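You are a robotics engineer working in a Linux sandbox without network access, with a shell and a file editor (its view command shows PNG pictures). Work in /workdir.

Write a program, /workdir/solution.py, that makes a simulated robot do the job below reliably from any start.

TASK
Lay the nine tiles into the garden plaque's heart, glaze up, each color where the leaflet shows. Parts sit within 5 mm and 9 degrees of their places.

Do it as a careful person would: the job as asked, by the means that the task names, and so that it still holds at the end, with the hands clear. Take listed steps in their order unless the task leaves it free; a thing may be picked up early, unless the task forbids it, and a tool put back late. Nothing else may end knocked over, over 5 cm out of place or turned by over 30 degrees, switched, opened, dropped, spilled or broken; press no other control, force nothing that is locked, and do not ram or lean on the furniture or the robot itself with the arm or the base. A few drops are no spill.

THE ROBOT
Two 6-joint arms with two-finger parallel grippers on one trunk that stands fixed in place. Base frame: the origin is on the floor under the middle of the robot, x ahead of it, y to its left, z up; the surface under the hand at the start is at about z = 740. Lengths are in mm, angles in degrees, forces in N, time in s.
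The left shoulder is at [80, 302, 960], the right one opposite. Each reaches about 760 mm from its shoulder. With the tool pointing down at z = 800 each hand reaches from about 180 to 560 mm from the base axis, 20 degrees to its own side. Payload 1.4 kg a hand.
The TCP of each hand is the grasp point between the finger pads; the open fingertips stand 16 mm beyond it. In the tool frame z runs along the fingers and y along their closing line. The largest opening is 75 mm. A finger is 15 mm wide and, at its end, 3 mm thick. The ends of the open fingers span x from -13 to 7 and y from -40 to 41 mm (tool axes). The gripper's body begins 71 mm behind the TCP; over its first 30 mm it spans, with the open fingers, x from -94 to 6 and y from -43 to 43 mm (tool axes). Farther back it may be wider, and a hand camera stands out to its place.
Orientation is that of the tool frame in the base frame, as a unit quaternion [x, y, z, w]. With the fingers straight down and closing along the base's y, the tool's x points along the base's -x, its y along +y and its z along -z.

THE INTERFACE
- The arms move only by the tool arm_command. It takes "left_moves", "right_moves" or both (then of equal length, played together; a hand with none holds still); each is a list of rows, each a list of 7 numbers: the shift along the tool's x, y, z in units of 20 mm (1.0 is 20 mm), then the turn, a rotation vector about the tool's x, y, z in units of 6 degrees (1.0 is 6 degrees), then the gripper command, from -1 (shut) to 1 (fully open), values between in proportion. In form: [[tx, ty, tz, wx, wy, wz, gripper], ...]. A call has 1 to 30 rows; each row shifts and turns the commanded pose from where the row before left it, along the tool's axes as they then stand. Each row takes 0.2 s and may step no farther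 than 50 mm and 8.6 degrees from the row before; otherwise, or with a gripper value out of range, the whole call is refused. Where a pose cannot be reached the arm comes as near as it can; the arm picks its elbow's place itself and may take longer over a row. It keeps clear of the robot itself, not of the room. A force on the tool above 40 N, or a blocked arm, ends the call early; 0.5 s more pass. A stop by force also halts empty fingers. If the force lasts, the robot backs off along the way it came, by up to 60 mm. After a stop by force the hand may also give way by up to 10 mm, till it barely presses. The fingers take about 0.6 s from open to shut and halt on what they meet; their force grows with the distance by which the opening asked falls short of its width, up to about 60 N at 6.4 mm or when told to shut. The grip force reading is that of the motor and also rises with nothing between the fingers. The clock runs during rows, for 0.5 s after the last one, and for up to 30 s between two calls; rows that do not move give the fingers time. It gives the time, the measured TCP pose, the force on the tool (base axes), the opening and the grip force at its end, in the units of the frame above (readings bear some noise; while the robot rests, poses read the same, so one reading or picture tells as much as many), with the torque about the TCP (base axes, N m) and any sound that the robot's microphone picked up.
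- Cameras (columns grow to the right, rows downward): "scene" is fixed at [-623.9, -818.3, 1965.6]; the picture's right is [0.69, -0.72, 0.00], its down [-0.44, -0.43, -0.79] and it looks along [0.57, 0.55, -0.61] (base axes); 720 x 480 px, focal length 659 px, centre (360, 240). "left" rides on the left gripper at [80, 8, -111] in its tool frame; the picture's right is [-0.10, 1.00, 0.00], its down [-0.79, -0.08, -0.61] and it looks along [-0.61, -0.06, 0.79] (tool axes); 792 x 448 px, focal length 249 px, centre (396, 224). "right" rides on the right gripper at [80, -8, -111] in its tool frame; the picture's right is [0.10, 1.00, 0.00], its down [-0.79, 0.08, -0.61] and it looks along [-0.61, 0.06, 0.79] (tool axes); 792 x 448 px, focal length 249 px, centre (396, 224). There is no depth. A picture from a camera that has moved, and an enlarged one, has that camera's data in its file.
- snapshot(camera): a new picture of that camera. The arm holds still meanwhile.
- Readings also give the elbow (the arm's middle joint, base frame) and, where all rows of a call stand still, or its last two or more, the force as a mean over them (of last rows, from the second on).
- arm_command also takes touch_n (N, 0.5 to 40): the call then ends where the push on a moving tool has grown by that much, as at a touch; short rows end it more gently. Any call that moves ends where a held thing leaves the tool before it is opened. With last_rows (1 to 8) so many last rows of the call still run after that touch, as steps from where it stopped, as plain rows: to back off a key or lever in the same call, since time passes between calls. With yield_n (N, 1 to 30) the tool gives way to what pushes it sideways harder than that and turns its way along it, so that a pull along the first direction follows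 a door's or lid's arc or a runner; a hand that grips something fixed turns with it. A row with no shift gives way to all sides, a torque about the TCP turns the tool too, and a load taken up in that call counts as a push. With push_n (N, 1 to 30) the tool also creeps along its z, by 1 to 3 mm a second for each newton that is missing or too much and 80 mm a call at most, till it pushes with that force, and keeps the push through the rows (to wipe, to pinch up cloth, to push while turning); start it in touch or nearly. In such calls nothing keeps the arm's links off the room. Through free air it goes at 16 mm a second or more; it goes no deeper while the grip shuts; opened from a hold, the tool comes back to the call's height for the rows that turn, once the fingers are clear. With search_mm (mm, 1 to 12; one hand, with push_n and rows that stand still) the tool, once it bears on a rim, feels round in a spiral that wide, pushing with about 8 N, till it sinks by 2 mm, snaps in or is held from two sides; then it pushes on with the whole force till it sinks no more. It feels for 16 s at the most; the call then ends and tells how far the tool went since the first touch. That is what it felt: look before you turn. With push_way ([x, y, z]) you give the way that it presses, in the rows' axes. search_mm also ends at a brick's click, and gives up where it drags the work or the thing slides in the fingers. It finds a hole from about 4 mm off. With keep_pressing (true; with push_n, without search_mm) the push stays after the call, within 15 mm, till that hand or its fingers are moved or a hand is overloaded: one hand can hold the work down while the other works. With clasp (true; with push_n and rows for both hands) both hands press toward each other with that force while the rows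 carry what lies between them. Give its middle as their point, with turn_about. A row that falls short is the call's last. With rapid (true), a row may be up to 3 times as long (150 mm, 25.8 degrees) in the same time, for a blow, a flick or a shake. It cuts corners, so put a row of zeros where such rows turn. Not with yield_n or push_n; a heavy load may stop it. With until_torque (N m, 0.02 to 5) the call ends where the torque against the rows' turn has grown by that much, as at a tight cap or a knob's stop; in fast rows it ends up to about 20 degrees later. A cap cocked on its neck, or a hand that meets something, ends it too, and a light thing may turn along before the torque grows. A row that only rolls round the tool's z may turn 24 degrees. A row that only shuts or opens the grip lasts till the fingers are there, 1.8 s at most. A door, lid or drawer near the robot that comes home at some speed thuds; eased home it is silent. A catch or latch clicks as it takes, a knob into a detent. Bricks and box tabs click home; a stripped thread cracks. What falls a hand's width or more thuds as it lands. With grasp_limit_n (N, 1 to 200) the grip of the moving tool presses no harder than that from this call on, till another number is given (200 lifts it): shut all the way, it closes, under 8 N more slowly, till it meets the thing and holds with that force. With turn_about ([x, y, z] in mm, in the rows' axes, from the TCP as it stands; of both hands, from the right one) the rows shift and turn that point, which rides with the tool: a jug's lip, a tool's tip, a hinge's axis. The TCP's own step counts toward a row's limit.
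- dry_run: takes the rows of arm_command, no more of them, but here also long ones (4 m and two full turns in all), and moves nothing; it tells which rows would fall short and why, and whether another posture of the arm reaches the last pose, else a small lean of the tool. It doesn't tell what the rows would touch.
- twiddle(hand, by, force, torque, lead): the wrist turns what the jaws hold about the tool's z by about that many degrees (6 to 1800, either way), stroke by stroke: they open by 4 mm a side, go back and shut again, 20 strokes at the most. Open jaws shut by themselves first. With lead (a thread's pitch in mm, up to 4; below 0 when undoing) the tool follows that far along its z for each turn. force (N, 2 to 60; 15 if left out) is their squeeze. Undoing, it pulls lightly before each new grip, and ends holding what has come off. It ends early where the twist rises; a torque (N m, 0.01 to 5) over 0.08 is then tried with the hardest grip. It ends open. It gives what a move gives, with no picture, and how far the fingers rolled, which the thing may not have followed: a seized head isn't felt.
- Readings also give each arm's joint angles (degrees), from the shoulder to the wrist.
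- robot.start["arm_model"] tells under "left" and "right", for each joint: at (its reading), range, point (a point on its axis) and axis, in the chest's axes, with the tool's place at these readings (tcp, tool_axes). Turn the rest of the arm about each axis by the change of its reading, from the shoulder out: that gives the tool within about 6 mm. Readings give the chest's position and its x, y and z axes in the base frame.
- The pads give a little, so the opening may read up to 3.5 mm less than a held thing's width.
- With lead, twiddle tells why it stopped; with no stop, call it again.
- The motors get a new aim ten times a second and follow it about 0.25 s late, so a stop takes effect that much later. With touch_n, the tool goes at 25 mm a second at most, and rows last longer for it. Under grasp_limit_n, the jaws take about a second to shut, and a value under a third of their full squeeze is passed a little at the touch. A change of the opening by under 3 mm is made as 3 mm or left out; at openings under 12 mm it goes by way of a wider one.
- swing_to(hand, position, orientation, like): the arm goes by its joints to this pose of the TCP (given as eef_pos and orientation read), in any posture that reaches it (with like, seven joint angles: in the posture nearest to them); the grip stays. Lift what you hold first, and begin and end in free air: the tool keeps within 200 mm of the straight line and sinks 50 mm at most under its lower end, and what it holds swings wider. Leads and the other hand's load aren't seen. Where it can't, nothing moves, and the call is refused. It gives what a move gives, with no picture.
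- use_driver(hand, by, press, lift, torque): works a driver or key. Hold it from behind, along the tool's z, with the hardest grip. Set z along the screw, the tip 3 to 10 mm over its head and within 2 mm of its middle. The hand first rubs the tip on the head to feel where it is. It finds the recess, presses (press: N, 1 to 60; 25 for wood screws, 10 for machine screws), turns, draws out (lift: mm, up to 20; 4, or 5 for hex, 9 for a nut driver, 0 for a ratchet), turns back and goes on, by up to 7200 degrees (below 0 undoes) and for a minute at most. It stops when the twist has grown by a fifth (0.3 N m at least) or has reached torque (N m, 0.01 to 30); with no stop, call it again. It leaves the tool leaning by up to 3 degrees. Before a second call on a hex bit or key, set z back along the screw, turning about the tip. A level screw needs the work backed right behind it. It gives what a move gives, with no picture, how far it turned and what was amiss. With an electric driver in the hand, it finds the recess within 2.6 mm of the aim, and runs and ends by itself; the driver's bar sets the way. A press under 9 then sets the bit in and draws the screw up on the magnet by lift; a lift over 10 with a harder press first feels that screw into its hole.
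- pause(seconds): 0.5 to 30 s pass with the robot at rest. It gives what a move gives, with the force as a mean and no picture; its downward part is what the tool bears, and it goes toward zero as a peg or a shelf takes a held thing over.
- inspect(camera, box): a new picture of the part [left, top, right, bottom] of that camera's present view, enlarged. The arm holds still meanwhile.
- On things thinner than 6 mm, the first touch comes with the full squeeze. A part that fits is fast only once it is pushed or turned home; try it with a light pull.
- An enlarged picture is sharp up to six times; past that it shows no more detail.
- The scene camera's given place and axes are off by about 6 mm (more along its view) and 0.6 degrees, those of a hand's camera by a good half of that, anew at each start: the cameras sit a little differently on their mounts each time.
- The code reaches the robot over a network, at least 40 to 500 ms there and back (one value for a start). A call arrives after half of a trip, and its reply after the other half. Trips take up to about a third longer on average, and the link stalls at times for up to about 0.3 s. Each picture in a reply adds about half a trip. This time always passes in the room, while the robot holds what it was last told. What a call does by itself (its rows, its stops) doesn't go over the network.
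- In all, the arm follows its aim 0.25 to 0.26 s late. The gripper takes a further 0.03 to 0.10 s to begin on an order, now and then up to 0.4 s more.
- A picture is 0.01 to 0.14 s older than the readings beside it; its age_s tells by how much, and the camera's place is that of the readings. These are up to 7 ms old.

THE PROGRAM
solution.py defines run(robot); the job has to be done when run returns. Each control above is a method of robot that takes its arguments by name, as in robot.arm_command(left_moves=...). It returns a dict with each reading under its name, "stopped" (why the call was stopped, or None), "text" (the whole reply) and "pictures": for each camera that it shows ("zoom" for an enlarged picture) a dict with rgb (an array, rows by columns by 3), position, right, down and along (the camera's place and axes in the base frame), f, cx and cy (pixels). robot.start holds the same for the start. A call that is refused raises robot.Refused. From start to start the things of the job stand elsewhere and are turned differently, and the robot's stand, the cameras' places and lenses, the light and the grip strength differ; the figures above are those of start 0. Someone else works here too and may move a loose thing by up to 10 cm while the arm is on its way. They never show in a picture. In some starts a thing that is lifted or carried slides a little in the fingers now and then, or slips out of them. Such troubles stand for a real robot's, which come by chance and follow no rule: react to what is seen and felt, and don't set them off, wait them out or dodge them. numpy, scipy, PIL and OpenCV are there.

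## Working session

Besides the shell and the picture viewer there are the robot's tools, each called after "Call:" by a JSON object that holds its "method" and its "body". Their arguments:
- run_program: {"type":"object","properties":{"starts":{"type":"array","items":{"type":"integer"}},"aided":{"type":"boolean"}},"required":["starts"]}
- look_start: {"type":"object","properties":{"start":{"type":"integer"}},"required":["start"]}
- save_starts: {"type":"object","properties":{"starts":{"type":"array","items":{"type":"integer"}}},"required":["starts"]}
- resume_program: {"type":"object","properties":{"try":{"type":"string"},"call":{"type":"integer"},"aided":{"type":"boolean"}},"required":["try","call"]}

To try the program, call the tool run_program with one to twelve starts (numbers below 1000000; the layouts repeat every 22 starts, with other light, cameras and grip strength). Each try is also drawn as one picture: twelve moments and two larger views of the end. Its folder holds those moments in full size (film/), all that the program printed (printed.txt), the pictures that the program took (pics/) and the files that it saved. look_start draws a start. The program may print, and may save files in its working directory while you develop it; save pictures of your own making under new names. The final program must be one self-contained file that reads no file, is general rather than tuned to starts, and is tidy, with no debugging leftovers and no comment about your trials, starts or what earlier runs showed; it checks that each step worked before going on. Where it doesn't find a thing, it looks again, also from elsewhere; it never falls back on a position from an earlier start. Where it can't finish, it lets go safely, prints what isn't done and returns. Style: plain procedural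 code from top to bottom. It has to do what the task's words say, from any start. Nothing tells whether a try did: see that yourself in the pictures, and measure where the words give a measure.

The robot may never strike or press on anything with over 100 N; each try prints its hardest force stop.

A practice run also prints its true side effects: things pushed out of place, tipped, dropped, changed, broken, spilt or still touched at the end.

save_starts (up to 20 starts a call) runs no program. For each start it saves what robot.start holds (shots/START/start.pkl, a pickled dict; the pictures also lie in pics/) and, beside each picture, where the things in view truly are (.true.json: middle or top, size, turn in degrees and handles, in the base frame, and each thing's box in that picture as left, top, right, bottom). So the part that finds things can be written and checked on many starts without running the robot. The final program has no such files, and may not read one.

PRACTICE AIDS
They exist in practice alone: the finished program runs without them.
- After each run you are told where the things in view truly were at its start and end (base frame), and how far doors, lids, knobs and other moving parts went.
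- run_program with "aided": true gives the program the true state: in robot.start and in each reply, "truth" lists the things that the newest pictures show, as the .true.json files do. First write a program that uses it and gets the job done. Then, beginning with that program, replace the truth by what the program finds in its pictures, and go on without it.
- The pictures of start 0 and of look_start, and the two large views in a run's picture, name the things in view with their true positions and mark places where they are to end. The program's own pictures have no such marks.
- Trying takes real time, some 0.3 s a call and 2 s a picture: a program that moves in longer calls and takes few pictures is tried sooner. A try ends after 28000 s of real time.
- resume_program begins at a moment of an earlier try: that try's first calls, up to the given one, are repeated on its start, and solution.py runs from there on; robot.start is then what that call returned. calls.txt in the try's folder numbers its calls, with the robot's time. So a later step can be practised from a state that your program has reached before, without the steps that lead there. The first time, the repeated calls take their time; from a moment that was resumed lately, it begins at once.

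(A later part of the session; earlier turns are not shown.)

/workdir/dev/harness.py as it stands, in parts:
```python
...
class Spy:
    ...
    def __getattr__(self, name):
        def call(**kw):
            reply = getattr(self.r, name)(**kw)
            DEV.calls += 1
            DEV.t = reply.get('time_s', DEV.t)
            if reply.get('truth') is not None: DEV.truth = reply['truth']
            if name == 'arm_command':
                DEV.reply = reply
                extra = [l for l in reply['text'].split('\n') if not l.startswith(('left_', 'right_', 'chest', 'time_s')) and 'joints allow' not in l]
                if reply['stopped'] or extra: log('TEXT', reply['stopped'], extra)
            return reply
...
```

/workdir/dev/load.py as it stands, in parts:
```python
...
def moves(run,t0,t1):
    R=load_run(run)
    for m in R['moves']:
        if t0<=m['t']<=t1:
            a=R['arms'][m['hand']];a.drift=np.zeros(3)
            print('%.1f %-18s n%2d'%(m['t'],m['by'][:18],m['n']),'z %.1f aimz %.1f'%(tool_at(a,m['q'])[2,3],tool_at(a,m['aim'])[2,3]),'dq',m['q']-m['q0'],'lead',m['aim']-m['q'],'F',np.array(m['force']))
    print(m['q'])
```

```bash
cd /workdir/runs; for s in 1 10; do echo "=== $s"; grep -E "PLAN|SETBACK|EXAMINE|NO WAY|TEXT|again|pressed|dragged|Traceback|spotted|cal " 017_start$s/log.txt | cut -c1-260; done
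```

```text
=== 1
  62.9 cal left 6 worst 1.251865420475589 [-0.   -0.03  0.62 -0.92 -0.92 -0.34] [ 0.   -0.    0.93] [515.79  -4.35 740.  ] -45.309478614242536
 136.1 cal right 6 worst 1.3813169876983693 [-1.82  0.05  0.86  2.22 -0.98 -3.05] [ 0.06 -0.45 -0.62] [511.28 -10.24 740.  ] -46.21520022015855
 136.1 spotted [0.91 0.94 0.98 0.99 0.93 0.96 0.95 0.85 0.99]
 136.1 PLAN green left 45.0 32 direct
 210.5 EXAMINE green flat 0.71 [0.1  0.73 0.11] free 0.67 raised 0.9 [-0.58  0.88  0.78 -0.17 -0.27  0.16]
 210.5 PLAN blue right 45.0 8 direct
 268.3 EXAMINE blue flat 0.94 [0.55 0.07 0.19] free 0.98 raised -0.1 [ 0.76  0.15 -0.4   0.53 -0.5   0.09]
 268.3 PLAN teal left 90.0 15 direct
 388.2 SETBACK the teal tile did not come to rest over its place
 391.9 PLAN teal right 90.0 21 direct
 413.7 EXAMINE teal flat 0.96 [-1.14  0.74 -0.01] free 0.96 raised 0.1 [-0.97  1.07 -0.67  0.2  -0.89 -0.38]
 422.0 EXAMINE teal flat 0.98 [-1.2   0.72  0.14] free 0.99 raised 0.3 [-1.09  0.94 -0.27 -0.18 -0.7  -0.12]
 436.8 EXAMINE teal flat 0.99 [ 0.96 -0.98  0.59] free 1.00 raised 0.1 [ 1.1  -0.76 -0.5   0.32 -0.62  0.38]
 436.8 PLAN white right 0.0 21 direct
 555.1 SETBACK the white tile did not come to rest over its place
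 559.0 NO WAY white
 559.0 SETBACK the white tile is out of reach
 559.0 NO WAY white
 559.0 SETBACK the white tile is out of reach
 559.0 NO WAY white
 559.0 SETBACK the white tile is out of reach
 559.0 NO WAY white
 559.0 SETBACK the white tile is out of reach
 559.0 NO WAY red
 580.3   pressed [-3.14  0.24  2.05  0.91  8.32 -0.06] [-0.08  4.16 -1.28 -0.66 -0.04 -0.02] [-5.7, 0.4, 9.4]
 584.1   dragged [-109.67    9.81  -12.46   -0.08    2.8    -0.2 ] [-129.35   12.93    0.  ] [-0.05  0.9   0.07  4.63 -0.46  0.02] [7.1, -0.2, 0.8]
 590.5 again red 0.9747899159663865 [119.46  -7.32  -0.     0.     0.    -2.43]
 590.5 NO WAY red
 610.9   pressed [-3.72 -0.55  1.84  0.91  8.25 -0.16] [-0.06  4.24 -1.59 -0.17 -0.14 -0.18] [-6.4, 0.9, 8.3]
 613.0 TEXT stopped in row 8 (right hand): the force on the tool passed its limit at 40 N (the readings are from after the stop); the commanded pose is now the measured one ['stops so far: 1, the hardest at 40 N', 'stopped in row 8 (right hand): the force on t
 613.0 SETBACK the right arm stopped short: stopped in row 8 (right hand): the force on the tool passed its limit at 40 N (the readings are from after the stop); the commanded pose is now the measured one
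 613.0 NO WAY red
 617.2 TEXT None ['stops so far: 1, the hardest at 40 N']
 619.4 TEXT None ['stops so far: 1, the hardest at 40 N']
 619.4 SETBACK the red tile is not where it was seen
 622.1 TEXT None ['stops so far: 1, the hardest at 40 N']
 622.1 again red 1.0 [16.21 -2.82  0.    0.   -0.   -1.16]
 622.1 NO WAY red
 625.6 TEXT None ['stops so far: 1, the hardest at 40 N']
 625.6 SETBACK the red tile is not where it was seen
 628.4 TEXT None ['stops so far: 1, the hardest at 40 N']
 628.4 again red 1.0 [-5.21 -0.77 -0.   -0.    0.   -0.05]
 628.4 NO WAY red
 631.6 TEXT None ['stops so far: 1, the hardest at 40 N']
 634.8 TEXT None ['stops so far: 1, the hardest at 40 N']
 637.2 TEXT None ['stops so far: 1, the hardest at 40 N']
 637.2   pressed [ 1.65 -1.36  3.55 -0.24 -2.31  0.  ] [-0.32  2.51  1.49 -4.   -0.02 -0.25] [-11.1, 1.5, 7.6]
 641.0 TEXT None ['stops so far: 1, the hardest at 40 N']
 641.0   dragged [-89.41   8.61   1.11  -0.95  -9.94   0.01] [-129.38   12.67    0.  ] [-0.12  1.03  2.53  4.1  -0.02 -0.12] [6.1, -0.7, 3.2]
 644.6 TEXT None ['stops so far: 1, the hardest at 40 N']
 644.6 PLAN pink left 135.0 0 stop
 650.5 TEXT None ['stops so far: 1, the hardest at 40 N']
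 656.1 TEXT None ['stops so far: 1, the hardest at 40 N']
 658.8 TEXT None ['stops so far: 1, the hardest at 40 N']
 660.2 TEXT None ['stops so far: 1, the hardest at 40 N']
 661.6 TEXT None ['stops so far: 1, the hardest at 40 N']
 663.0 TEXT None ['stops so far: 1, the hardest at 40 N']
 664.3 TEXT None ['stops so far: 1, the hardest at 40 N']
 666.5 TEXT None ['stops so far: 1, the hardest at 40 N']
 668.4 TEXT None ['stops so far: 1, the hardest at 40 N']
 669.9 TEXT None ['stops so far: 1, the hardest at 40 N']
 671.2 TEXT None ['stops so far: 1, the hardest at 40 N']
 672.6 TEXT None ['stops so far: 1, the hardest at 40 N']
 674.0 TEXT None ['stops so far: 1, the hardest at 40 N']
 675.4 TEXT None ['stops so far: 1, the hardest at 40 N']
 676.9 TEXT None ['stops so far: 1, the hardest at 40 N']
 678.2 TEXT None ['stops so far: 1, the hardest at 40 N']
 678.2 SETBACK the fingers did not come to rest around the pink tile
 678.2 PLAN pink left 135.0 0 stop
 682.9 TEXT None ['stops so far: 1, the hardest at 40 N']
 684.7 TEXT None ['stops so far: 1, the hardest at 40 N']
 687.4 TEXT None ['stops so far: 1, the hardest at 40 N']
 688.8 TEXT None ['stops so far: 1, the hardest at 40 N']
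 690.1 TEXT None ['stops so far: 1, the hardest at 40 N']
 691.5 TEXT None ['stops so far: 1, the hardest at 40 N']
 692.9 TEXT None ['stops so far: 1, the hardest at 40 N']
 695.0 TEXT None ['stops so far: 1, the hardest at 40 N']
 696.9 TEXT None ['stops so far: 1, the hardest at 40 N']
 698.3 TEXT None ['stops so far: 1, the hardest at 40 N']
 699.7 TEXT None ['stops so far: 1, the hardest at 40 N']
 701.1 TEXT None ['stops so far: 1, the hardest at 40 N']
 702.4 TEXT None ['stops so far: 1, the hardest at 40 N']
 703.6 TEXT None ['stops so far: 1, the hardest at 40 N']
 706.4 TEXT None ['stops so far: 1, the hardest at 40 N']
 710.8 TEXT None ['stops so far: 1, the hardest at 40 N']
 715.2 TEXT None ['stops so far: 1, the hardest at 40 N']
 718.1 TEXT None ['stops so far: 1, the hardest at 40 N']
 719.2 TEXT None ['stops so far: 1, the hardest at 40 N']
 722.2 TEXT None ['stops so far: 1, the hardest at 40 N']
 722.2 PLAN pink right 120.0 37 direct
 728.4 TEXT None ['stops so far: 1, the hardest at 40 N']
 733.6 TEXT None ['stops so far: 1, the hardest at 40 N']
 738.8 TEXT None ['stops so far: 1, the hardest at 40 N']
 744.0 TEXT None ['stops so far: 1, the hardest at 40 N']
 746.8 TEXT None ['stops so far: 1, the hardest at 40 N']
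 748.2 TEXT None ['stops so far: 1, the hardest at 40 N']
 749.6 TEXT None ['stops so far: 1, the hardest at 40 N']
 751.0 TEXT None ['stops so far: 1, the hardest at 40 N']
 752.3 TEXT None ['stops so far: 1, the hardest at 40 N']
 753.7 TEXT None ['stops so far: 1, the hardest at 40 N']
 755.1 TEXT None ['stops so far: 1, the hardest at 40 N']
 756.5 TEXT None ['stops so far: 1, the hardest at 40 N']
 757.8 TEXT None ['stops so far: 1, the hardest at 40 N']
 760.6 TEXT None ['stops so far: 1, the hardest at 40 N']
 762.6 TEXT None ['stops so far: 1, the hardest at 40 N']
 764.0 TEXT None ['stops so far: 1, the hardest at 40 N']
 765.4 TEXT None ['stops so far: 1, the hardest at 40 N']
 766.8 TEXT None ['stops so far: 1, the hardest at 40 N']
 768.1 TEXT None ['stops so far: 1, the hardest at 40 N']
 769.5 TEXT None ['stops so far: 1, the hardest at 40 N']
 770.9 TEXT None ['stops so far: 1, the hardest at 40 N']
 772.3 TEXT None ['stops so far: 1, the hardest at 40 N']
 772.3 SETBACK the fingers did not come to rest around the pink tile
 772.3 PLAN pink right 120.0 37 direct
 777.0 TEXT None ['stops so far: 1, the hardest at 40 N']
 778.8 TEXT None ['stops so far: 1, the hardest at 40 N']
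 781.6 TEXT None ['stops so far: 1, the hardest at 40 N']
 782.9 TEXT None ['stops so far: 1, the hardest at 40 N']
 784.3 TEXT None ['stops so far: 1, the hardest at 40 N']
 785.7 TEXT None ['stops so far: 1, the hardest at 40 N']
 787.1 TEXT None ['stops so far: 1, the hardest at 40 N']
 788.5 TEXT None ['stops so far: 1, the hardest at 40 N']
 789.8 TEXT None ['stops so far: 1, the hardest at 40 N']
 791.2 TEXT None ['stops so far: 1, the hardest at 40 N']
 792.6 TEXT None ['stops so far: 1, the hardest at 40 N']
 795.6 TEXT None ['stops so far: 1, the hardest at 40 N']
 797.5 TEXT None ['stops so far: 1, the hardest at 40 N']
 798.9 TEXT None ['stops so far: 1, the hardest at 40 N']
 800.3 TEXT None ['stops so far: 1, the hardest at 40 N']
 801.7 TEXT None ['stops so far: 1, the hardest at 40 N']
 803.0 TEXT None ['stops so far: 1, the hardest at 40 N']
 804.4 TEXT None ['stops so far: 1, the hardest at 40 N']
 805.8 TEXT None ['stops so far: 1, the hardest at 40 N']
 807.2 TEXT None ['stops so far: 1, the hardest at 40 N']
 807.2 SETBACK the fingers did not come to rest around the pink tile
 807.2 PLAN pink right 120.0 37 direct
 811.8 TEXT None ['stops so far: 1, the hardest at 40 N']
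 814.0 TEXT None ['stops so far: 1, the hardest at 40 N']
 816.8 TEXT None ['stops so far: 1, the hardest at 40 N']
 818.2 TEXT None ['stops so far: 1, the hardest at 40 N']
 819.5 TEXT None ['stops so far: 1, the hardest at 40 N']
 820.9 TEXT None ['stops so far: 1, the hardest at 40 N']
 822.3 TEXT None ['stops so far: 1, the hardest at 40 N']
 823.7 TEXT None ['stops so far: 1, the hardest at 40 N']
 825.2 TEXT None ['stops so far: 1, the hardest at 40 N']
 826.5 TEXT None ['stops so far: 1, the hardest at 40 N']
 827.9 TEXT None ['stops so far: 1, the hardest at 40 N']
 830.9 TEXT None ['stops so far: 1, the hardest at 40 N']
 832.9 TEXT None ['stops so far: 1, the hardest at 40 N']
 834.3 TEXT None ['stops so far: 1, the hardest at 40 N']
 835.6 TEXT None ['stops so far: 1, the hardest at 40 N']
 837.0 TEXT None ['stops so far: 1, the hardest at 40 N']
 838.4 TEXT None ['stops so far: 1, the hardest at 40 N']
 839.8 TEXT None ['stops so far: 1, the hardest at 40 N']
 841.1 TEXT None ['stops so far: 1, the hardest at 40 N']
 842.5 TEXT None ['stops so far: 1, the hardest at 40 N']
 842.5 SETBACK the fingers did not come to rest around the pink tile
 842.5 PLAN purple right 90.0 15 direct
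 847.3 TEXT None ['stops so far: 1, the hardest at 40 N']
 852.3 TEXT None ['stops so far: 1, the hardest at 40 N']
 857.3 TEXT None ['stops so far: 1, the hardest at 40 N']
 860.0 TEXT None ['stops so far: 1, the hardest at 40 N']
 861.4 TEXT None ['stops so far: 1, the hardest at 40 N']
 862.7 TEXT None ['stops so far: 1, the hardest at 40 N']
 864.1 TEXT None ['stops so far: 1, the hardest at 40 N']
 865.5 TEXT None ['stops so far: 1, the hardest at 40 N']
 866.9 TEXT None ['stops so far: 1, the hardest at 40 N']
 868.2 TEXT None ['stops so far: 1, the hardest at 40 N']
 869.6 TEXT None ['stops so far: 1, the hardest at 40 N']
 871.0 TEXT None ['stops so far: 1, the hardest at 40 N']
 873.9 TEXT None ['stops so far: 1, the hardest at 40 N']
 875.8 TEXT None ['stops so far: 1, the hardest at 40 N']
 877.2 TEXT None ['stops so far: 1, the hardest at 40 N']
 878.5 TEXT None ['stops so far: 1, the hardest at 40 N']
 879.9 TEXT None ['stops so far: 1, the hardest at 40 N']
 881.4 TEXT None ['stops so far: 1, the hardest at 40 N']
 882.8 TEXT None ['stops so far: 1, the hardest at 40 N']
 884.1 TEXT None ['stops so far: 1, the hardest at 40 N']
 885.5 TEXT None ['stops so far: 1, the hardest at 40 N']
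 885.5 SETBACK the fingers did not come to rest around the purple tile
 885.5 PLAN purple right 90.0 15 direct
 890.4 TEXT None ['stops so far: 1, the hardest at 40 N']
 892.2 TEXT None ['stops so far: 1, the hardest at 40 N']
 894.8 TEXT None ['stops so far: 1, the hardest at 40 N']
 896.2 TEXT None ['stops so far: 1, the hardest at 40 N']
 897.5 TEXT None ['stops so far: 1, the hardest at 40 N']
 898.9 TEXT None ['stops so far: 1, the hardest at 40 N']
 900.3 TEXT None ['stops so far: 1, the hardest at 40 N']
 901.7 TEXT None ['stops so far: 1, the hardest at 40 N']
 903.0 TEXT None ['stops so far: 1, the hardest at 40 N']
 904.4 TEXT None ['stops so far: 1, the hardest at 40 N']
 905.8 TEXT None ['stops so far: 1, the hardest at 40 N']
 908.4 TEXT None ['stops so far: 1, the hardest at 40 N']
 910.2 TEXT None ['stops so far: 1, the hardest at 40 N']
 911.6 TEXT None ['stops so far: 1, the hardest at 40 N']
 913.0 TEXT None ['stops so far: 1, the hardest at 40 N']
 914.1 TEXT None ['stops so far: 1, the hardest at 40 N']
 916.9 TEXT None ['stops so far: 1, the hardest at 40 N']
 921.5 TEXT None ['stops so far: 1, the hardest at 40 N']
 923.9 TEXT None ['stops so far: 1, the hardest at 40 N']
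 925.3 TEXT None ['stops so far: 1, the hardest at 40 N']
 926.6 TEXT None ['stops so far: 1, the hardest at 40 N']
 928.0 TEXT None ['stops so far: 1, the hardest at 40 N']
 929.4 TEXT None ['stops so far: 1, the hardest at 40 N']
 930.8 TEXT None ['stops so far: 1, the hardest at 40 N']
 932.1 TEXT None ['stops so far: 1, the hardest at 40 N']
 933.5 TEXT None ['stops so far: 1, the hardest at 40 N']
 936.1 TEXT None ['stops so far: 1, the hardest at 40 N']
 938.5 TEXT None ['stops so far: 1, the hardest at 40 N']
 939.9 TEXT None ['stops so far: 1, the hardest at 40 N']
 941.5 TEXT None ['stops so far: 1, the hardest at 40 N']
 942.8 TEXT None ['stops so far: 1, the hardest at 40 N']
 944.2 TEXT None ['stops so far: 1, the hardest at 40 N']
 945.6 TEXT None ['stops so far: 1, the hardest at 40 N']
 947.0 TEXT None ['stops so far: 1, the hardest at 40 N']
 948.4 TEXT None ['stops so far: 1, the hardest at 40 N']
 950.6 TEXT None ['stops so far: 1, the hardest at 40 N']
 953.2 TEXT None ['stops so far: 1, the hardest at 40 N']
 953.2 EXAMINE purple flat 1.00 [0.45 0.4  0.21] free 1.00 raised 0.3 [ 0.4   0.28  0.03 -0.85  0.06  0.16]
 953.2 PLAN yellow left 135.0 27 stop
 959.5 TEXT None ['stops so far: 1, the hardest at 40 N']
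 963.7 TEXT None ['stops so far: 1, the hardest at 40 N']
 969.9 TEXT None ['stops so far: 1, the hardest at 40 N']
 972.6 TEXT None ['stops so far: 1, the hardest at 40 N']
 974.0 TEXT None ['stops so far: 1, the hardest at 40 N']
 975.4 TEXT None ['stops so far: 1, the hardest at 40 N']
 976.7 TEXT None ['stops so far: 1, the hardest at 40 N']
 978.1 TEXT None ['stops so far: 1, the hardest at 40 N']
 980.1 TEXT None ['stops so far: 1, the hardest at 40 N']
 982.0 TEXT None ['stops so far: 1, the hardest at 40 N']
 983.4 TEXT None ['stops so far: 1, the hardest at 40 N']
 984.8 TEXT None ['stops so far: 1, the hardest at 40 N']
 986.2 TEXT None ['stops so far: 1, the hardest at 40 N']
 987.6 TEXT None ['stops so far: 1, the hardest at 40 N']
 989.0 TEXT None ['stops so far: 1, the hardest at 40 N']
 990.4 TEXT None ['stops so far: 1, the hardest at 40 N']
 991.8 TEXT None ['stops so far: 1, the hardest at 40 N']
 991.8 SETBACK the fingers did not come to rest around the yellow tile
 991.8 PLAN yellow left 180.0 32 stop
 995.5 TEXT None ['stops so far: 1, the hardest at 40 N']
 999.3 TEXT None ['stops so far: 1, the hardest at 40 N']
1002.1 TEXT None ['stops so far: 1, the hardest at 40 N']
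1003.5 TEXT None ['stops so far: 1, the hardest at 40 N']
1004.8 TEXT None ['stops so far: 1, the hardest at 40 N']
1006.2 TEXT None ['stops so far: 1, the hardest at 40 N']
1008.2 TEXT None ['stops so far: 1, the hardest at 40 N']
1010.2 TEXT None ['stops so far: 1, the hardest at 40 N']
1011.6 TEXT None ['stops so far: 1, the hardest at 40 N']
1012.9 TEXT None ['stops so far: 1, the hardest at 40 N']
1014.3 TEXT None ['stops so far: 1, the hardest at 40 N']
1015.7 TEXT None ['stops so far: 1, the hardest at 40 N']
1017.1 TEXT None ['stops so far: 1, the hardest at 40 N']
1018.4 TEXT None ['stops so far: 1, the hardest at 40 N']
1019.8 TEXT None ['stops so far: 1, the hardest at 40 N']
1019.8 SETBACK the fingers did not come to rest around the yellow tile
1019.8 PLAN yellow left 180.0 32 stop
1023.8 TEXT None ['stops so far: 1, the hardest at 40 N']
1025.5 TEXT None ['stops so far: 1, the hardest at 40 N']
1028.1 TEXT None ['stops so far: 1, the hardest at 40 N']
1029.6 TEXT None ['stops so far: 1, the hardest at 40 N']
1031.0 TEXT None ['stops so far: 1, the hardest at 40 N']
1032.4 TEXT None ['stops so far: 1, the hardest at 40 N']
1033.8 TEXT None ['stops so far: 1, the hardest at 40 N']
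1035.1 TEXT None ['stops so far: 1, the hardest at 40 N']
1036.5 TEXT None ['stops so far: 1, the hardest at 40 N']
1038.7 TEXT None ['stops so far: 1, the hardest at 40 N']
1040.9 TEXT None ['stops so far: 1, the hardest at 40 N']
1042.2 TEXT None ['stops so far: 1, the hardest at 40 N']
1043.6 TEXT None ['stops so far: 1, the hardest at 40 N']
1045.0 TEXT None ['stops so far: 1, the hardest at 40 N']
1046.4 TEXT None ['stops so far: 1, the hardest at 40 N']
1047.8 TEXT None ['stops so far: 1, the hardest at 40 N']
1049.2 TEXT None ['stops so far: 1, the hardest at 40 N']
1050.7 TEXT None ['stops so far: 1, the hardest at 40 N']
1050.7 SETBACK the fingers did not come to rest around the yellow tile
1050.7 PLAN yellow left 180.0 32 stop
1054.6 TEXT None ['stops so far: 1, the hardest at 40 N']
1056.4 TEXT None ['stops so far: 1, the hardest at 40 N']
1059.0 TEXT None ['stops so far: 1, the hardest at 40 N']
1060.4 TEXT None ['stops so far: 1, the hardest at 40 N']
1061.8 TEXT None ['stops so far: 1, the hardest at 40 N']
1063.3 TEXT None ['stops so far: 1, the hardest at 40 N']
1064.7 TEXT None ['stops so far: 1, the hardest at 40 N']
1066.1 TEXT None ['stops so far: 1, the hardest at 40 N']
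1067.5 TEXT None ['stops so far: 1, the hardest at 40 N']
1069.7 TEXT None ['stops so far: 1, the hardest at 40 N']
1071.5 TEXT None ['stops so far: 1, the hardest at 40 N']
1073.1 TEXT None ['stops so far: 1, the hardest at 40 N']
1074.5 TEXT None ['stops so far: 1, the hardest at 40 N']
1075.9 TEXT None ['stops so far: 1, the hardest at 40 N']
1077.3 TEXT None ['stops so far: 1, the hardest at 40 N']
1078.7 TEXT None ['stops so far: 1, the hardest at 40 N']
1080.2 TEXT None ['stops so far: 1, the hardest at 40 N']
1081.8 TEXT None ['stops so far: 1, the hardest at 40 N']
1081.8 SETBACK the fingers did not come to rest around the yellow tile
1081.8 PLAN yellow left 180.0 32 stop
1085.6 TEXT None ['stops so far: 1, the hardest at 40 N']
1087.5 TEXT None ['stops so far: 1, the hardest at 40 N']
1090.2 TEXT None ['stops so far: 1, the hardest at 40 N']
1091.6 TEXT None ['stops so far: 1, the hardest at 40 N']
1093.0 TEXT None ['stops so far: 1, the hardest at 40 N']
1094.3 TEXT None ['stops so far: 1, the hardest at 40 N']
1095.7 TEXT None ['stops so far: 1, the hardest at 40 N']
1097.1 TEXT None ['stops so far: 1, the hardest at 40 N']
1099.3 TEXT None ['stops so far: 1, the hardest at 40 N']
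1101.2 TEXT None ['stops so far: 1, the hardest at 40 N']
1102.6 TEXT None ['stops so far: 1, the hardest at 40 N']
1104.0 TEXT None ['stops so far: 1, the hardest at 40 N']
1105.4 TEXT None ['stops so far: 1, the hardest at 40 N']
1106.8 TEXT None ['stops so far: 1, the hardest at 40 N']
1108.2 TEXT None ['stops so far: 1, the hardest at 40 N']
1109.5 TEXT None ['stops so far: 1, the hardest at 40 N']
1110.9 TEXT None ['stops so far: 1, the hardest at 40 N']
1112.1 TEXT None ['stops so far: 1, the hardest at 40 N']
1114.3 TEXT None ['stops so far: 1, the hardest at 40 N']
1118.9 TEXT None ['stops so far: 1, the hardest at 40 N']
1123.5 TEXT None ['stops so far: 1, the hardest at 40 N']
1126.7 TEXT None ['stops so far: 1, the hardest at 40 N']
1127.8 TEXT None ['stops so far: 1, the hardest at 40 N']
1131.6 TEXT None ['stops so far: 1, the hardest at 40 N']
1131.6 NO WAY orange
1136.8 TEXT None ['stops so far: 1, the hardest at 40 N']
1141.0 TEXT None ['stops so far: 1, the hardest at 40 N']
1144.0 TEXT None ['stops so far: 1, the hardest at 40 N']
1145.4 TEXT None ['stops so far: 1, the hardest at 40 N']
1146.8 TEXT None ['stops so far: 1, the hardest at 40 N']
1148.4 TEXT None ['stops so far: 1, the hardest at 40 N']
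1149.8 TEXT None ['stops so far: 1, the hardest at 40 N']
1151.2 TEXT None ['stops so far: 1, the hardest at 40 N']
1152.5 TEXT None ['stops so far: 1, the hardest at 40 N']
1153.9 TEXT None ['stops so far: 1, the hardest at 40 N']
1155.3 TEXT None ['stops so far: 1, the hardest at 40 N']
1157.3 TEXT None ['stops so far: 1, the hardest at 40 N']
1157.3   pressed [-3.92 -0.15  1.07 -0.43  4.18 -0.05] [-0.58  3.83 -0.31 -1.66 -0.46 -0.93] [-8.0, -1.3, 11.1]
1161.1 TEXT None ['stops so far: 1, the hardest at 40 N']
1161.1   dragged [-87.37  -4.17  -0.06  -0.26  -6.07   0.16] [-130.     -0.96    0.  ] [-0.55  1.39  1.59  7.26 -0.52 -0.62] [5.3, 0.7, 5.1]
1164.9 TEXT None ['stops so far: 1, the hardest at 40 N']
1167.6 TEXT None ['stops so far: 1, the hardest at 40 N']
1167.6 again orange 0.9196428571428571 [ 9.64 -0.02  0.    0.    0.   -0.05]
1167.6 NO WAY orange
1170.9 TEXT None ['stops so far: 1, the hardest at 40 N']
1173.5 TEXT None ['stops so far: 1, the hardest at 40 N']
1174.8 TEXT None ['stops so far: 1, the hardest at 40 N']
1176.2 TEXT None ['stops so far: 1, the hardest at 40 N']
1177.7 TEXT None ['stops so far: 1, the hardest at 40 N']
1179.1 TEXT None ['stops so far: 1, the hardest at 40 N']
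1180.5 TEXT None ['stops so far: 1, the hardest at 40 N']
1181.8 TEXT None ['stops so far: 1, the hardest at 40 N']
1183.2 TEXT None ['stops so far: 1, the hardest at 40 N']
1184.6 TEXT None ['stops so far: 1, the hardest at 40 N']
1187.0 TEXT None ['stops so far: 1, the hardest at 40 N']
1187.0   pressed [ 2.21 -0.26  1.8  -0.42  1.67 -0.05] [-0.69  4.72 -0.91 -2.88 -0.47 -1.02] [-12.1, -0.7, 16.5]
1190.8 TEXT None ['stops so far: 1, the hardest at 40 N']
1190.8   dragged [-74.04  -4.12   0.19  -0.31  -9.93   0.09] [-130.      0.71    0.  ] [-0.89  1.27  1.89  8.43 -0.68 -0.86] [5.7, 1.7, 5.9]
1194.9 TEXT None ['stops so far: 1, the hardest at 40 N']
1197.9 TEXT None ['stops so far: 1, the hardest at 40 N']
1197.9 again orange 0.9196428571428571 [ 3.23  1.61  0.   -0.    0.   -1.73]
1197.9 NO WAY orange
1201.2 TEXT None ['stops so far: 1, the hardest at 40 N']
1203.9 TEXT None ['stops so far: 1, the hardest at 40 N']
1205.3 TEXT None ['stops so far: 1, the hardest at 40 N']
1206.6 TEXT None ['stops so far: 1, the hardest at 40 N']
1208.0 TEXT None ['stops so far: 1, the hardest at 40 N']
1209.5 TEXT None ['stops so far: 1, the hardest at 40 N']
1210.9 TEXT None ['stops so far: 1, the hardest at 40 N']
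1212.2 TEXT None ['stops so far: 1, the hardest at 40 N']
1213.6 TEXT None ['stops so far: 1, the hardest at 40 N']
1215.0 TEXT None ['stops so far: 1, the hardest at 40 N']
1217.6 TEXT None ['stops so far: 1, the hardest at 40 N']
1217.6   pressed [ 2.4  -0.08  1.92 -0.64  2.02 -0.13] [-1.08  5.34 -0.56 -4.01 -0.78 -1.37] [-12.5, -0.2, 23.6]
1221.4 TEXT None ['stops so far: 1, the hardest at 40 N']
1221.4   dragged [-65.18  -3.97   0.03  -0.21 -11.63   0.07] [-129.99    1.42    0.  ] [-1.49  0.93  1.86 10.83 -1.4  -1.26] [6.2, 0.8, 5.5]
1226.4 TEXT None ['stops so far: 1, the hardest at 40 N']
1229.6 TEXT None ['stops so far: 1, the hardest at 40 N']
1229.6 again orange 0.9017857142857143 [ 3.4   1.99  0.   -0.    0.   -1.87]
1229.6 NO WAY orange
1233.2 TEXT None ['stops so far: 1, the hardest at 40 N']
1235.8 TEXT None ['stops so far: 1, the hardest at 40 N']
1237.2 TEXT None ['stops so far: 1, the hardest at 40 N']
1238.5 TEXT None ['stops so far: 1, the hardest at 40 N']
1239.9 TEXT None ['stops so far: 1, the hardest at 40 N']
1241.3 TEXT None ['stops so far: 1, the hardest at 40 N']
1242.8 TEXT None ['stops so far: 1, the hardest at 40 N']
1244.1 TEXT None ['stops so far: 1, the hardest at 40 N']
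1245.5 TEXT None ['stops so far: 1, the hardest at 40 N']
1246.9 TEXT None ['stops so far: 1, the hardest at 40 N']
1249.7 TEXT None ['stops so far: 1, the hardest at 40 N']
1249.7   pressed [ 4.22 -0.39  4.71 -0.8   0.51 -0.1 ] [-1.32  5.43  0.01 -5.57 -0.92 -1.77] [-11.8, -0.1, 31.2]
1253.5 TEXT None ['stops so far: 1, the hardest at 40 N']
1253.5   dragged [ -9.83  52.39   2.7   -3.99 -11.86  -1.98] [-69.62  71.79   0.  ] [-3.05  1.99  0.97  8.69  5.32 -3.89] [4.6, -5.5, 10.4]
1258.5 TEXT None ['stops so far: 1, the hardest at 40 N']
1261.9 TEXT None ['stops so far: 1, the hardest at 40 N']
1261.9 again orange 0.8559322033898306 [ 0.03 15.89  0.   -0.    0.    0.11]
1261.9 NO WAY orange
1265.2 TEXT None ['stops so far: 1, the hardest at 40 N']
1268.1 TEXT None ['stops so far: 1, the hardest at 40 N']
1269.5 TEXT None ['stops so far: 1, the hardest at 40 N']
1270.8 TEXT None ['stops so far: 1, the hardest at 40 N']
1272.2 TEXT None ['stops so far: 1, the hardest at 40 N']
1273.9 TEXT None ['stops so far: 1, the hardest at 40 N']
1275.3 TEXT None ['stops so far: 1, the hardest at 40 N']
1276.6 TEXT None ['stops so far: 1, the hardest at 40 N']
1278.0 TEXT None ['stops so far: 1, the hardest at 40 N']
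1279.5 TEXT None ['stops so far: 1, the hardest at 40 N']
1282.0 TEXT stopped in row 10 (left hand): the force on the tool passed its limit at 44 N (the readings are from after the stop); the commanded pose is now the measured one ['stops so far: 2, the hardest at 44 N', 'stopped in row 10 (left hand): the force on t
1282.0 SETBACK the left arm stopped short: stopped in row 10 (left hand): the force on the tool passed its limit at 44 N (the readings are from after the stop); the commanded pose is now the measured one
=== 10
  62.5 cal left 6 worst 4.913036946100192 [-0.36  1.46 -1.34  5.26  4.23 -2.08] [ 0.    0.   -1.13] [513.01 -87.67 740.  ] -42.98351062136865
 135.9 cal right 6 worst 4.948255792846396 [ 1.14 -0.21  0.73 -0.42 -0.4  -2.52] [-0.02 -0.17  0.22] [510.11 -90.83 740.  ] -43.44925988440672
 135.9 spotted [0.87 0.93 0.93 0.99 0.97 1.   0.89 0.98 0.97]
 135.9 PLAN green left 45.0 27 stop
 208.4 PLAN green right 45.0 0 direct
 313.3 EXAMINE green flat 0.99 [-0.79  1.8   0.36] free 1.00 raised 1.0 [-0.77  1.87 -0.01  0.43 -1.55  0.28]
 313.3 PLAN blue right 45.0 0 direct
 368.1 EXAMINE blue flat 0.96 [0.08 1.44 0.13] free 0.97 raised 1.2 [-0.25  1.46  0.96  0.82 -0.09  0.12]
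 368.1 PLAN teal right 90.0 8 direct
 437.2 EXAMINE teal flat 0.99 [ 2.42 -0.01  0.7 ] free 0.99 raised -0.1 [ 2.5   0.11 -0.38  0.31 -0.2   0.63]
 437.2 PLAN white right 0.0 15 direct
 472.0 SETBACK the fingers did not come to rest around the white tile
 472.0 PLAN white right 0.0 15 direct
 505.9 SETBACK the fingers did not come to rest around the white tile
 505.9 PLAN white right 0.0 15 direct
 539.6 SETBACK the fingers did not come to rest around the white tile
 539.6 PLAN white right 0.0 15 direct
 573.4 SETBACK the fingers did not come to rest around the white tile
 573.4 PLAN white right 0.0 15 direct
 607.6 SETBACK the fingers did not come to rest around the white tile
 607.6 PLAN red left 225.0 0 stop
 622.0 SETBACK the red tile is not where it was seen
 626.2 again red 0.5598540081884943 [ -15.63 -681.9     0.      0.     -0.     75.44]
 646.1 PLAN red left 225.0 0 stop
 651.6 SETBACK the red tile is not where it was seen
 655.7 again red 0.5729287058918748 [ -15.16 -683.66    0.      0.     -0.     75.21]
 675.8 PLAN red left 225.0 0 stop
 681.7 SETBACK the red tile is not where it was seen
 685.9 again red 0.5484251953221084 [ -16.95 -682.42    0.      0.      0.     75.67]
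 706.0 PLAN red left 225.0 0 stop
 712.3 SETBACK the red tile is not where it was seen
 716.2 again red 0.5518202010113802 [ -16.04 -681.65    0.      0.     -0.     75.44]
 736.5 PLAN red left 225.0 0 stop
 742.4 SETBACK the red tile is not where it was seen
 742.4 PLAN pink left 315.0 0 stop
 773.1 PLAN pink right 127.5 32 direct
 822.4 SETBACK the fingers did not come to rest around the pink tile
 822.4 PLAN pink right 127.5 32 direct
 857.0 SETBACK the fingers did not come to rest around the pink tile
 857.0 PLAN pink right 127.5 32 direct
 888.0 TEXT stopped in row 3 (right hand): the held thing left the tool; the commanded pose is now the measured one ['stopped in row 3 (right hand): the held thing left the tool; the commanded pose is now the measured one']
 888.0 SETBACK the right arm stopped short: stopped in row 3 (right hand): the held thing left the tool; the commanded pose is now the measured one
 892.2 PLAN pink right 127.5 32 direct
 895.2 SETBACK the pink tile is not where it was seen
 895.2 PLAN purple right 90.0 8 direct
 949.9 EXAMINE purple flat 0.96 [ 8.35  1.11 -0.07] free 0.99 raised -1.7 [ 9.22  1.92 -2.14  0.53 -0.76 -0.13]
 949.9 PLAN yellow right 135.0 15 direct
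1094.3 EXAMINE yellow flat 0.98 [ 7.88 10.29  1.57] free 0.98 raised 0.8 [ 7.79 10.    0.54  0.69 -0.47  1.64]
1094.3 PLAN orange left 135.0 0 stop
1155.8 PLAN orange right 135.0 32 direct
1207.4 SETBACK the fingers did not come to rest around the orange tile
1207.4 PLAN orange right 135.0 32 direct
1243.6 SETBACK the fingers did not come to rest around the orange tile
1243.6 PLAN orange right 135.0 32 direct
1280.1 SETBACK the fingers did not come to rest around the orange tile
1280.1 PLAN orange right 135.0 32 direct
1317.2 SETBACK the fingers did not come to rest around the orange tile
```

```bash
cd /workdir; sed -i "s/and 'joints allow' not in l\]/and 'joints allow' not in l and 'stops so far' not in l]/" dev/harness.py
cd runs; for s in 0 1 3 10; do grep -v "TEXT None" 017_start$s/log.txt > 017_start$s/l.txt; echo == $s; grep -E -B4 "did not come to rest around" 017_start$s/l.txt | grep -E "down|before" | cut -c1-130 | head -14; done; cd ../dev; cat > t20.py <<'E'
exec(open('load.py').read())
moves('017_start10',445,472)
E
python3 t20.py
```

```text
== 0
 313.7   down [ 0.96 -0.06 -1.76 -2.64 -1.72  0.2 ] [-0.08  0.92  0.12 -0.71  0.42 -0.27]
 326.4   before closing [-1.46  3.09 -3.95 -2.98 -1.99  0.02]
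1229.0   before closing [ 2.87  1.78  2.51 -0.68  1.39  0.03]
1253.7   down [ 0.72  0.01 -2.06 -0.59  0.18  0.07] [-0.26  1.94 -2.02  1.02 -0.58 -0.1 ]
1266.3   before closing [ 8.29  0.98  3.26 -0.5   2.81 -0.15]
1289.2   down [ 1.69 -0.17 -2.15 -0.73  4.12  0.04] [-0.57  1.59 -1.15  0.07 -0.41  0.3 ]
1301.8   before closing [ 9.09  0.88  0.65 -0.77  7.44 -0.17]
1313.6   down [ 2.99  1.21 -0.41 -0.41  0.36  0.05] [-0.34  2.08 -2.6   1.16 -0.43 -0.48]
1326.1   before closing [ 8.88  0.25 -2.73 -0.63  5.04 -0.2 ]
1349.2   down [ 3.37 -0.18  1.11 -0.92  6.62 -0.06] [-0.51 -0.25 -2.09  1.02 -0.45  0.21]
1362.0   before closing [10.93  0.49  2.13 -1.39 11.7   0.15]
1385.7   down [ 5.8   0.63  1.86 -0.98  7.96 -0.01] [-0.64 -0.18 -2.26  0.67 -0.42 -0.18]
1398.6   before closing [10.64  1.56 -1.77 -1.47 14.72 -0.11]
1431.2   down [ 2.88  0.8  -0.96 -2.12  8.06 -0.13] [-0.66 -0.03 -1.78  0.83 -0.4  -0.46]
== 1
 666.5   down [ 1.02 -0.31  3.79 -0.85 -3.03 -0.15] [-0.22  0.02  0.01 -0.09 -0.15 -0.8 ]
 678.2   before closing [-3.36  0.87  0.45 -1.2  -4.07  0.11]
 760.6   down [ 0.38  0.87 -1.73  4.51 -4.64 -0.05] [ 0.04  0.83  0.31 -1.28  0.99 -0.23]
 772.3   before closing [-3.06 -3.39 -1.09  6.39 -6.07  0.2 ]
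 795.6   down [ 2.09 -0.3  -2.1   6.21 -5.92 -0.19] [-0.17  0.78  0.53 -1.71  1.   -0.28]
 807.2   before closing [-4.97 -6.09 -2.16  9.27 -8.23 -0.13]
 830.9   down [ 1.33  0.29 -1.37  7.85 -7.19 -0.06] [-0.14  0.45  0.81 -1.86  1.   -0.18]
 842.5   before closing [-7.67 -8.91 -4.91 11.31 -9.7   0.  ]
 873.9   down [ 3.49  0.72  1.11  1.25 -7.38 -0.07] [-0.42  0.43  0.04 -1.07  0.24 -0.55]
 885.5   before closing [-4.48 -0.86 -1.61  1.59 -9.28 -0.2 ]
 980.1   down [ 0.27  0.24  3.17 -0.77 -1.13  0.14] [-0.05  0.28  0.28 -0.31 -0.44 -0.15]
 991.8   before closing [ 0.53  0.28 -2.63 -0.8  -1.93  0.06]
1008.2   down [ 0.87 -0.13  4.55 -0.86 -1.57  0.15] [-0.05  0.22  0.1  -0.2  -0.29 -0.16]
1019.8   before closing [-2.94  1.57  0.91 -0.76 -1.57 -0.07]
== 3
 419.4   before closing [-2.38 -1.23 -4.52 -1.57  0.41  0.02]
 454.5   before closing [ -0.09  -0.58 -15.27  -1.88   0.24   0.16]
 512.2   before closing [-6.14  5.05 -3.89 -1.64 -5.86  0.16]
 960.7   down [-8.95 -5.97 -5.58  0.15  1.16  0.03] [-0.22  1.46 -0.04  1.51 -0.81 -0.34]
 974.3   before closing [-4.76 -3.68 -6.33  1.78 -1.27 -0.06]
 993.4   down [-7.73 -5.72 -5.48  0.15  1.37 -0.1 ] [ 0.05  1.52 -0.19  1.41 -0.92  0.  ]
1007.0   before closing [-6.89 -4.86 -6.3   1.87 -1.29  0.03]
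1256.0   down [23.9   2.4   1.16  0.06 13.58 -1.22] [ 2.67  2.31 -0.94 -7.47  5.79  3.02]
1268.9   before closing [  6.89  -2.56 -12.77 -13.53  33.24   1.26]
1393.8   down [-9.55 -0.8  -6.74 -1.36  6.67 -0.21] [-0.37  2.15 -0.91  1.83  0.98 -0.46]
1407.3   before closing [ 6.28  0.    0.48 -1.37  6.67 -0.1 ]
1432.8   down [-4.45  0.13 -2.96 -1.54  9.6   0.01] [-0.51  2.27 -2.16  2.46  0.98 -0.8 ]
1446.2   before closing [ 7.12  0.27  2.64 -1.6  12.67  0.13]
1471.7   down [-5.51 -0.72 -2.46 -1.61 12.31 -0.11] [-0.42  1.94 -1.76  2.43  0.87 -1.09]
== 10
 460.2   down [ 2.68 -1.98 -3.63  2.58  5.28 -0.03] [-0.27  1.94 -1.38 -0.14 -0.07 -0.41]
 472.0   before closing [ 8.42 -3.2   0.53  4.87 10.12  0.01]
 494.2   down [ 3.1  -1.23 -4.77  3.2   6.31 -0.02] [-0.35  2.38 -2.    0.41 -0.2  -0.43]
 505.9   before closing [10.46 -4.54  2.27  5.41 10.96 -0.09]
 527.9   down [ 5.24 -2.4  -0.57  3.2   6.29 -0.1 ] [-0.41  1.75 -1.68 -0.06 -0.19 -0.39]
 539.6   before closing [11.51 -5.45  2.62  6.09 12.69  0.29]
 561.7   down [ 4.17 -2.79 -2.41  3.92  7.94  0.01] [-0.71  1.99 -1.71 -0.02 -0.2  -0.42]
 573.4   before closing [ 6.83 -3.35 -2.06  7.36 14.93  0.1 ]
 595.9   down [ 6.67 -2.08 -0.42  3.97  7.55  0.07] [-0.75  1.99 -2.17  0.23 -0.38 -0.51]
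 607.6   before closing [11.84 -4.99  2.92  7.58 14.88  0.01]
 810.7   down [-3.08 -3.72  1.77  4.61 -4.2  -0.05] [-1.1   0.18  0.72  0.17 -0.47 -1.42]
 822.4   before closing [-3.27 -2.82 -0.12  8.02 -8.07 -0.18]
 845.2   down [-1.98 -1.73  2.07  3.53 -3.67 -0.11] [-1.08  0.23  0.48 -0.11 -0.06 -1.24]
 857.0   before closing [-2.73 -2.21 -0.77  5.11 -5.42 -0.03]
447.4 travel/take        n 8 z 805.1 aimz 795.0 dq [ -0.04   2.2    8.49 -12.27   0.14   0.7 ] lead [-0.53  2.21 -1.86  0.18  0.11  0.06] F [ 1.  -0.5  1.5]
448.8 trim/come_down     n 4 z 797.7 aimz 807.0 dq [-0.4  -0.37  2.36 -1.11  0.1   0.6 ] lead [-0.59  0.32 -2.66  0.78  0.   -0.5 ] F [ 2.5 -1.4 -2.3]
450.2 trim/come_down     n 4 z 795.7 aimz 799.9 dq [-0.08 -0.67  1.79 -1.63 -0.01 -0.5 ] lead [-0.61  0.62 -2.09  0.62  0.01 -0.44] F [ 6.  -2.5 -1.9]
451.6 trim/come_down     n 4 z 792.1 aimz 798.0 dq [-0.12 -0.28  1.42 -1.58  0.01 -0.1 ] lead [-0.53  0.23 -1.72  0.25  0.   -0.37] F [ 0.8  0.1 -1.8]
453.0 trim/come_down     n 4 z 788.0 aimz 794.7 dq [ 0.01 -0.43  1.9  -2.49  0.1  -0.1 ] lead [-0.47  0.38 -2.2   0.73 -0.1  -0.22] F [ 1.1 -0.2 -2.1]
454.4 trim/come_down     n 4 z 784.3 aimz 790.4 dq [-0.01 -0.09  1.08 -1.03 -0.1   0.2 ] lead [-0.38  0.04 -1.38 -0.03  0.   -0.28] F [ 6.7 -3.1 -1.9]
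455.8 trim/come_down     n 4 z 781.5 aimz 787.3 dq [ 0.07 -0.47  1.75 -2.57  0.08  0.01] lead [-0.38  0.42 -2.05  0.48 -0.08 -0.31] F [ 2.8 -0.6 -1.6]
457.2 trim/come_down     n 4 z 778.2 aimz 784.0 dq [-0.09 -0.32  1.48 -1.51 -0.01  0.  ] lead [-0.26  0.27 -1.78  0.36 -0.07 -0.35] F [ 1.3 -0.7 -3.1]
458.6 trim/come_down     n 4 z 775.1 aimz 781.0 dq [ 0.05 -0.27  1.39 -1.83  0.02 -0.  ] lead [-0.21  0.22 -1.69  0.33 -0.09 -0.37] F [-1.8  1.1 -0.4]
460.2 hoist/come_down    n 5 z 768.7 aimz 759.0 dq [ 0.14  0.44  1.08 -3.39 -0.01  0.  ] lead [-0.27  1.94 -1.38 -0.14 -0.07 -0.41] F [-0.7 -1.   1.7]
462.3 trim/take          n 4 z 762.1 aimz 766.7 dq [ 0.15  0.04  1.73 -1.72  0.01 -0.02] lead [-0.19  0.54 -2.03  0.56 -0.08 -0.19] F [ 7.1 -3.4 -1.8]
463.7 trim/take          n 4 z 767.8 aimz 766.2 dq [ 0.01 -1.77  2.12 -1.09 -0.    0.2 ] lead [-0.13  1.5  -2.42  0.56 -0.08 -0.24] F [-1.  -0.3  0.1]
465.1 trim/take          n 4 z 762.6 aimz 767.0 dq [ 0.1  -0.13  1.68 -1.9  -0.   -0.1 ] lead [-0.18  0.54 -1.98  0.49 -0.08 -0.17] F [ 3.9 -3.3 -1.3]
466.5 trim/take          n 4 z 767.8 aimz 767.2 dq [-0.   -1.11  1.08 -1.31  0.    0.3 ] lead [-0.21  0.89 -1.38 -0.15 -0.08 -0.41] F [-2.4  0.5  0.1]
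467.9 trim/take          n 4 z 764.5 aimz 767.8 dq [-0.02 -0.07  1.22 -1.99  0.11 -0.4 ] lead [-0.22  0.49 -1.52 -0.04 -0.19 -0.19] F [ 5.6 -2.4 -1.6]
469.2 trim/take          n 4 z 762.4 aimz 767.9 dq [ 0.04 -0.22  1.18 -1.61 -0.11  0.4 ] lead [-0.23  0.17 -1.48  0.17 -0.07 -0.45] F [ 5.3 -3.  -2.7]
470.6 trim/take          n 4 z 769.1 aimz 767.1 dq [-0.03 -1.49  1.52 -1.59  0.01 -0.3 ] lead [-0.24  1.25 -1.82  0.48 -0.08 -0.34] F [ 2.4 -1.9  0.8]
472.0 trim/take          n 4 z 763.4 aimz 766.9 dq [-0.09  0.08  1.38 -1.4  -0.    0.  ] lead [-0.17  0.5  -1.68  0.47 -0.08 -0.28] F [ 3.   0.  -1.6]
[ 46.3   22.3  154.69 -42.6   92.2    4.6 ]
```

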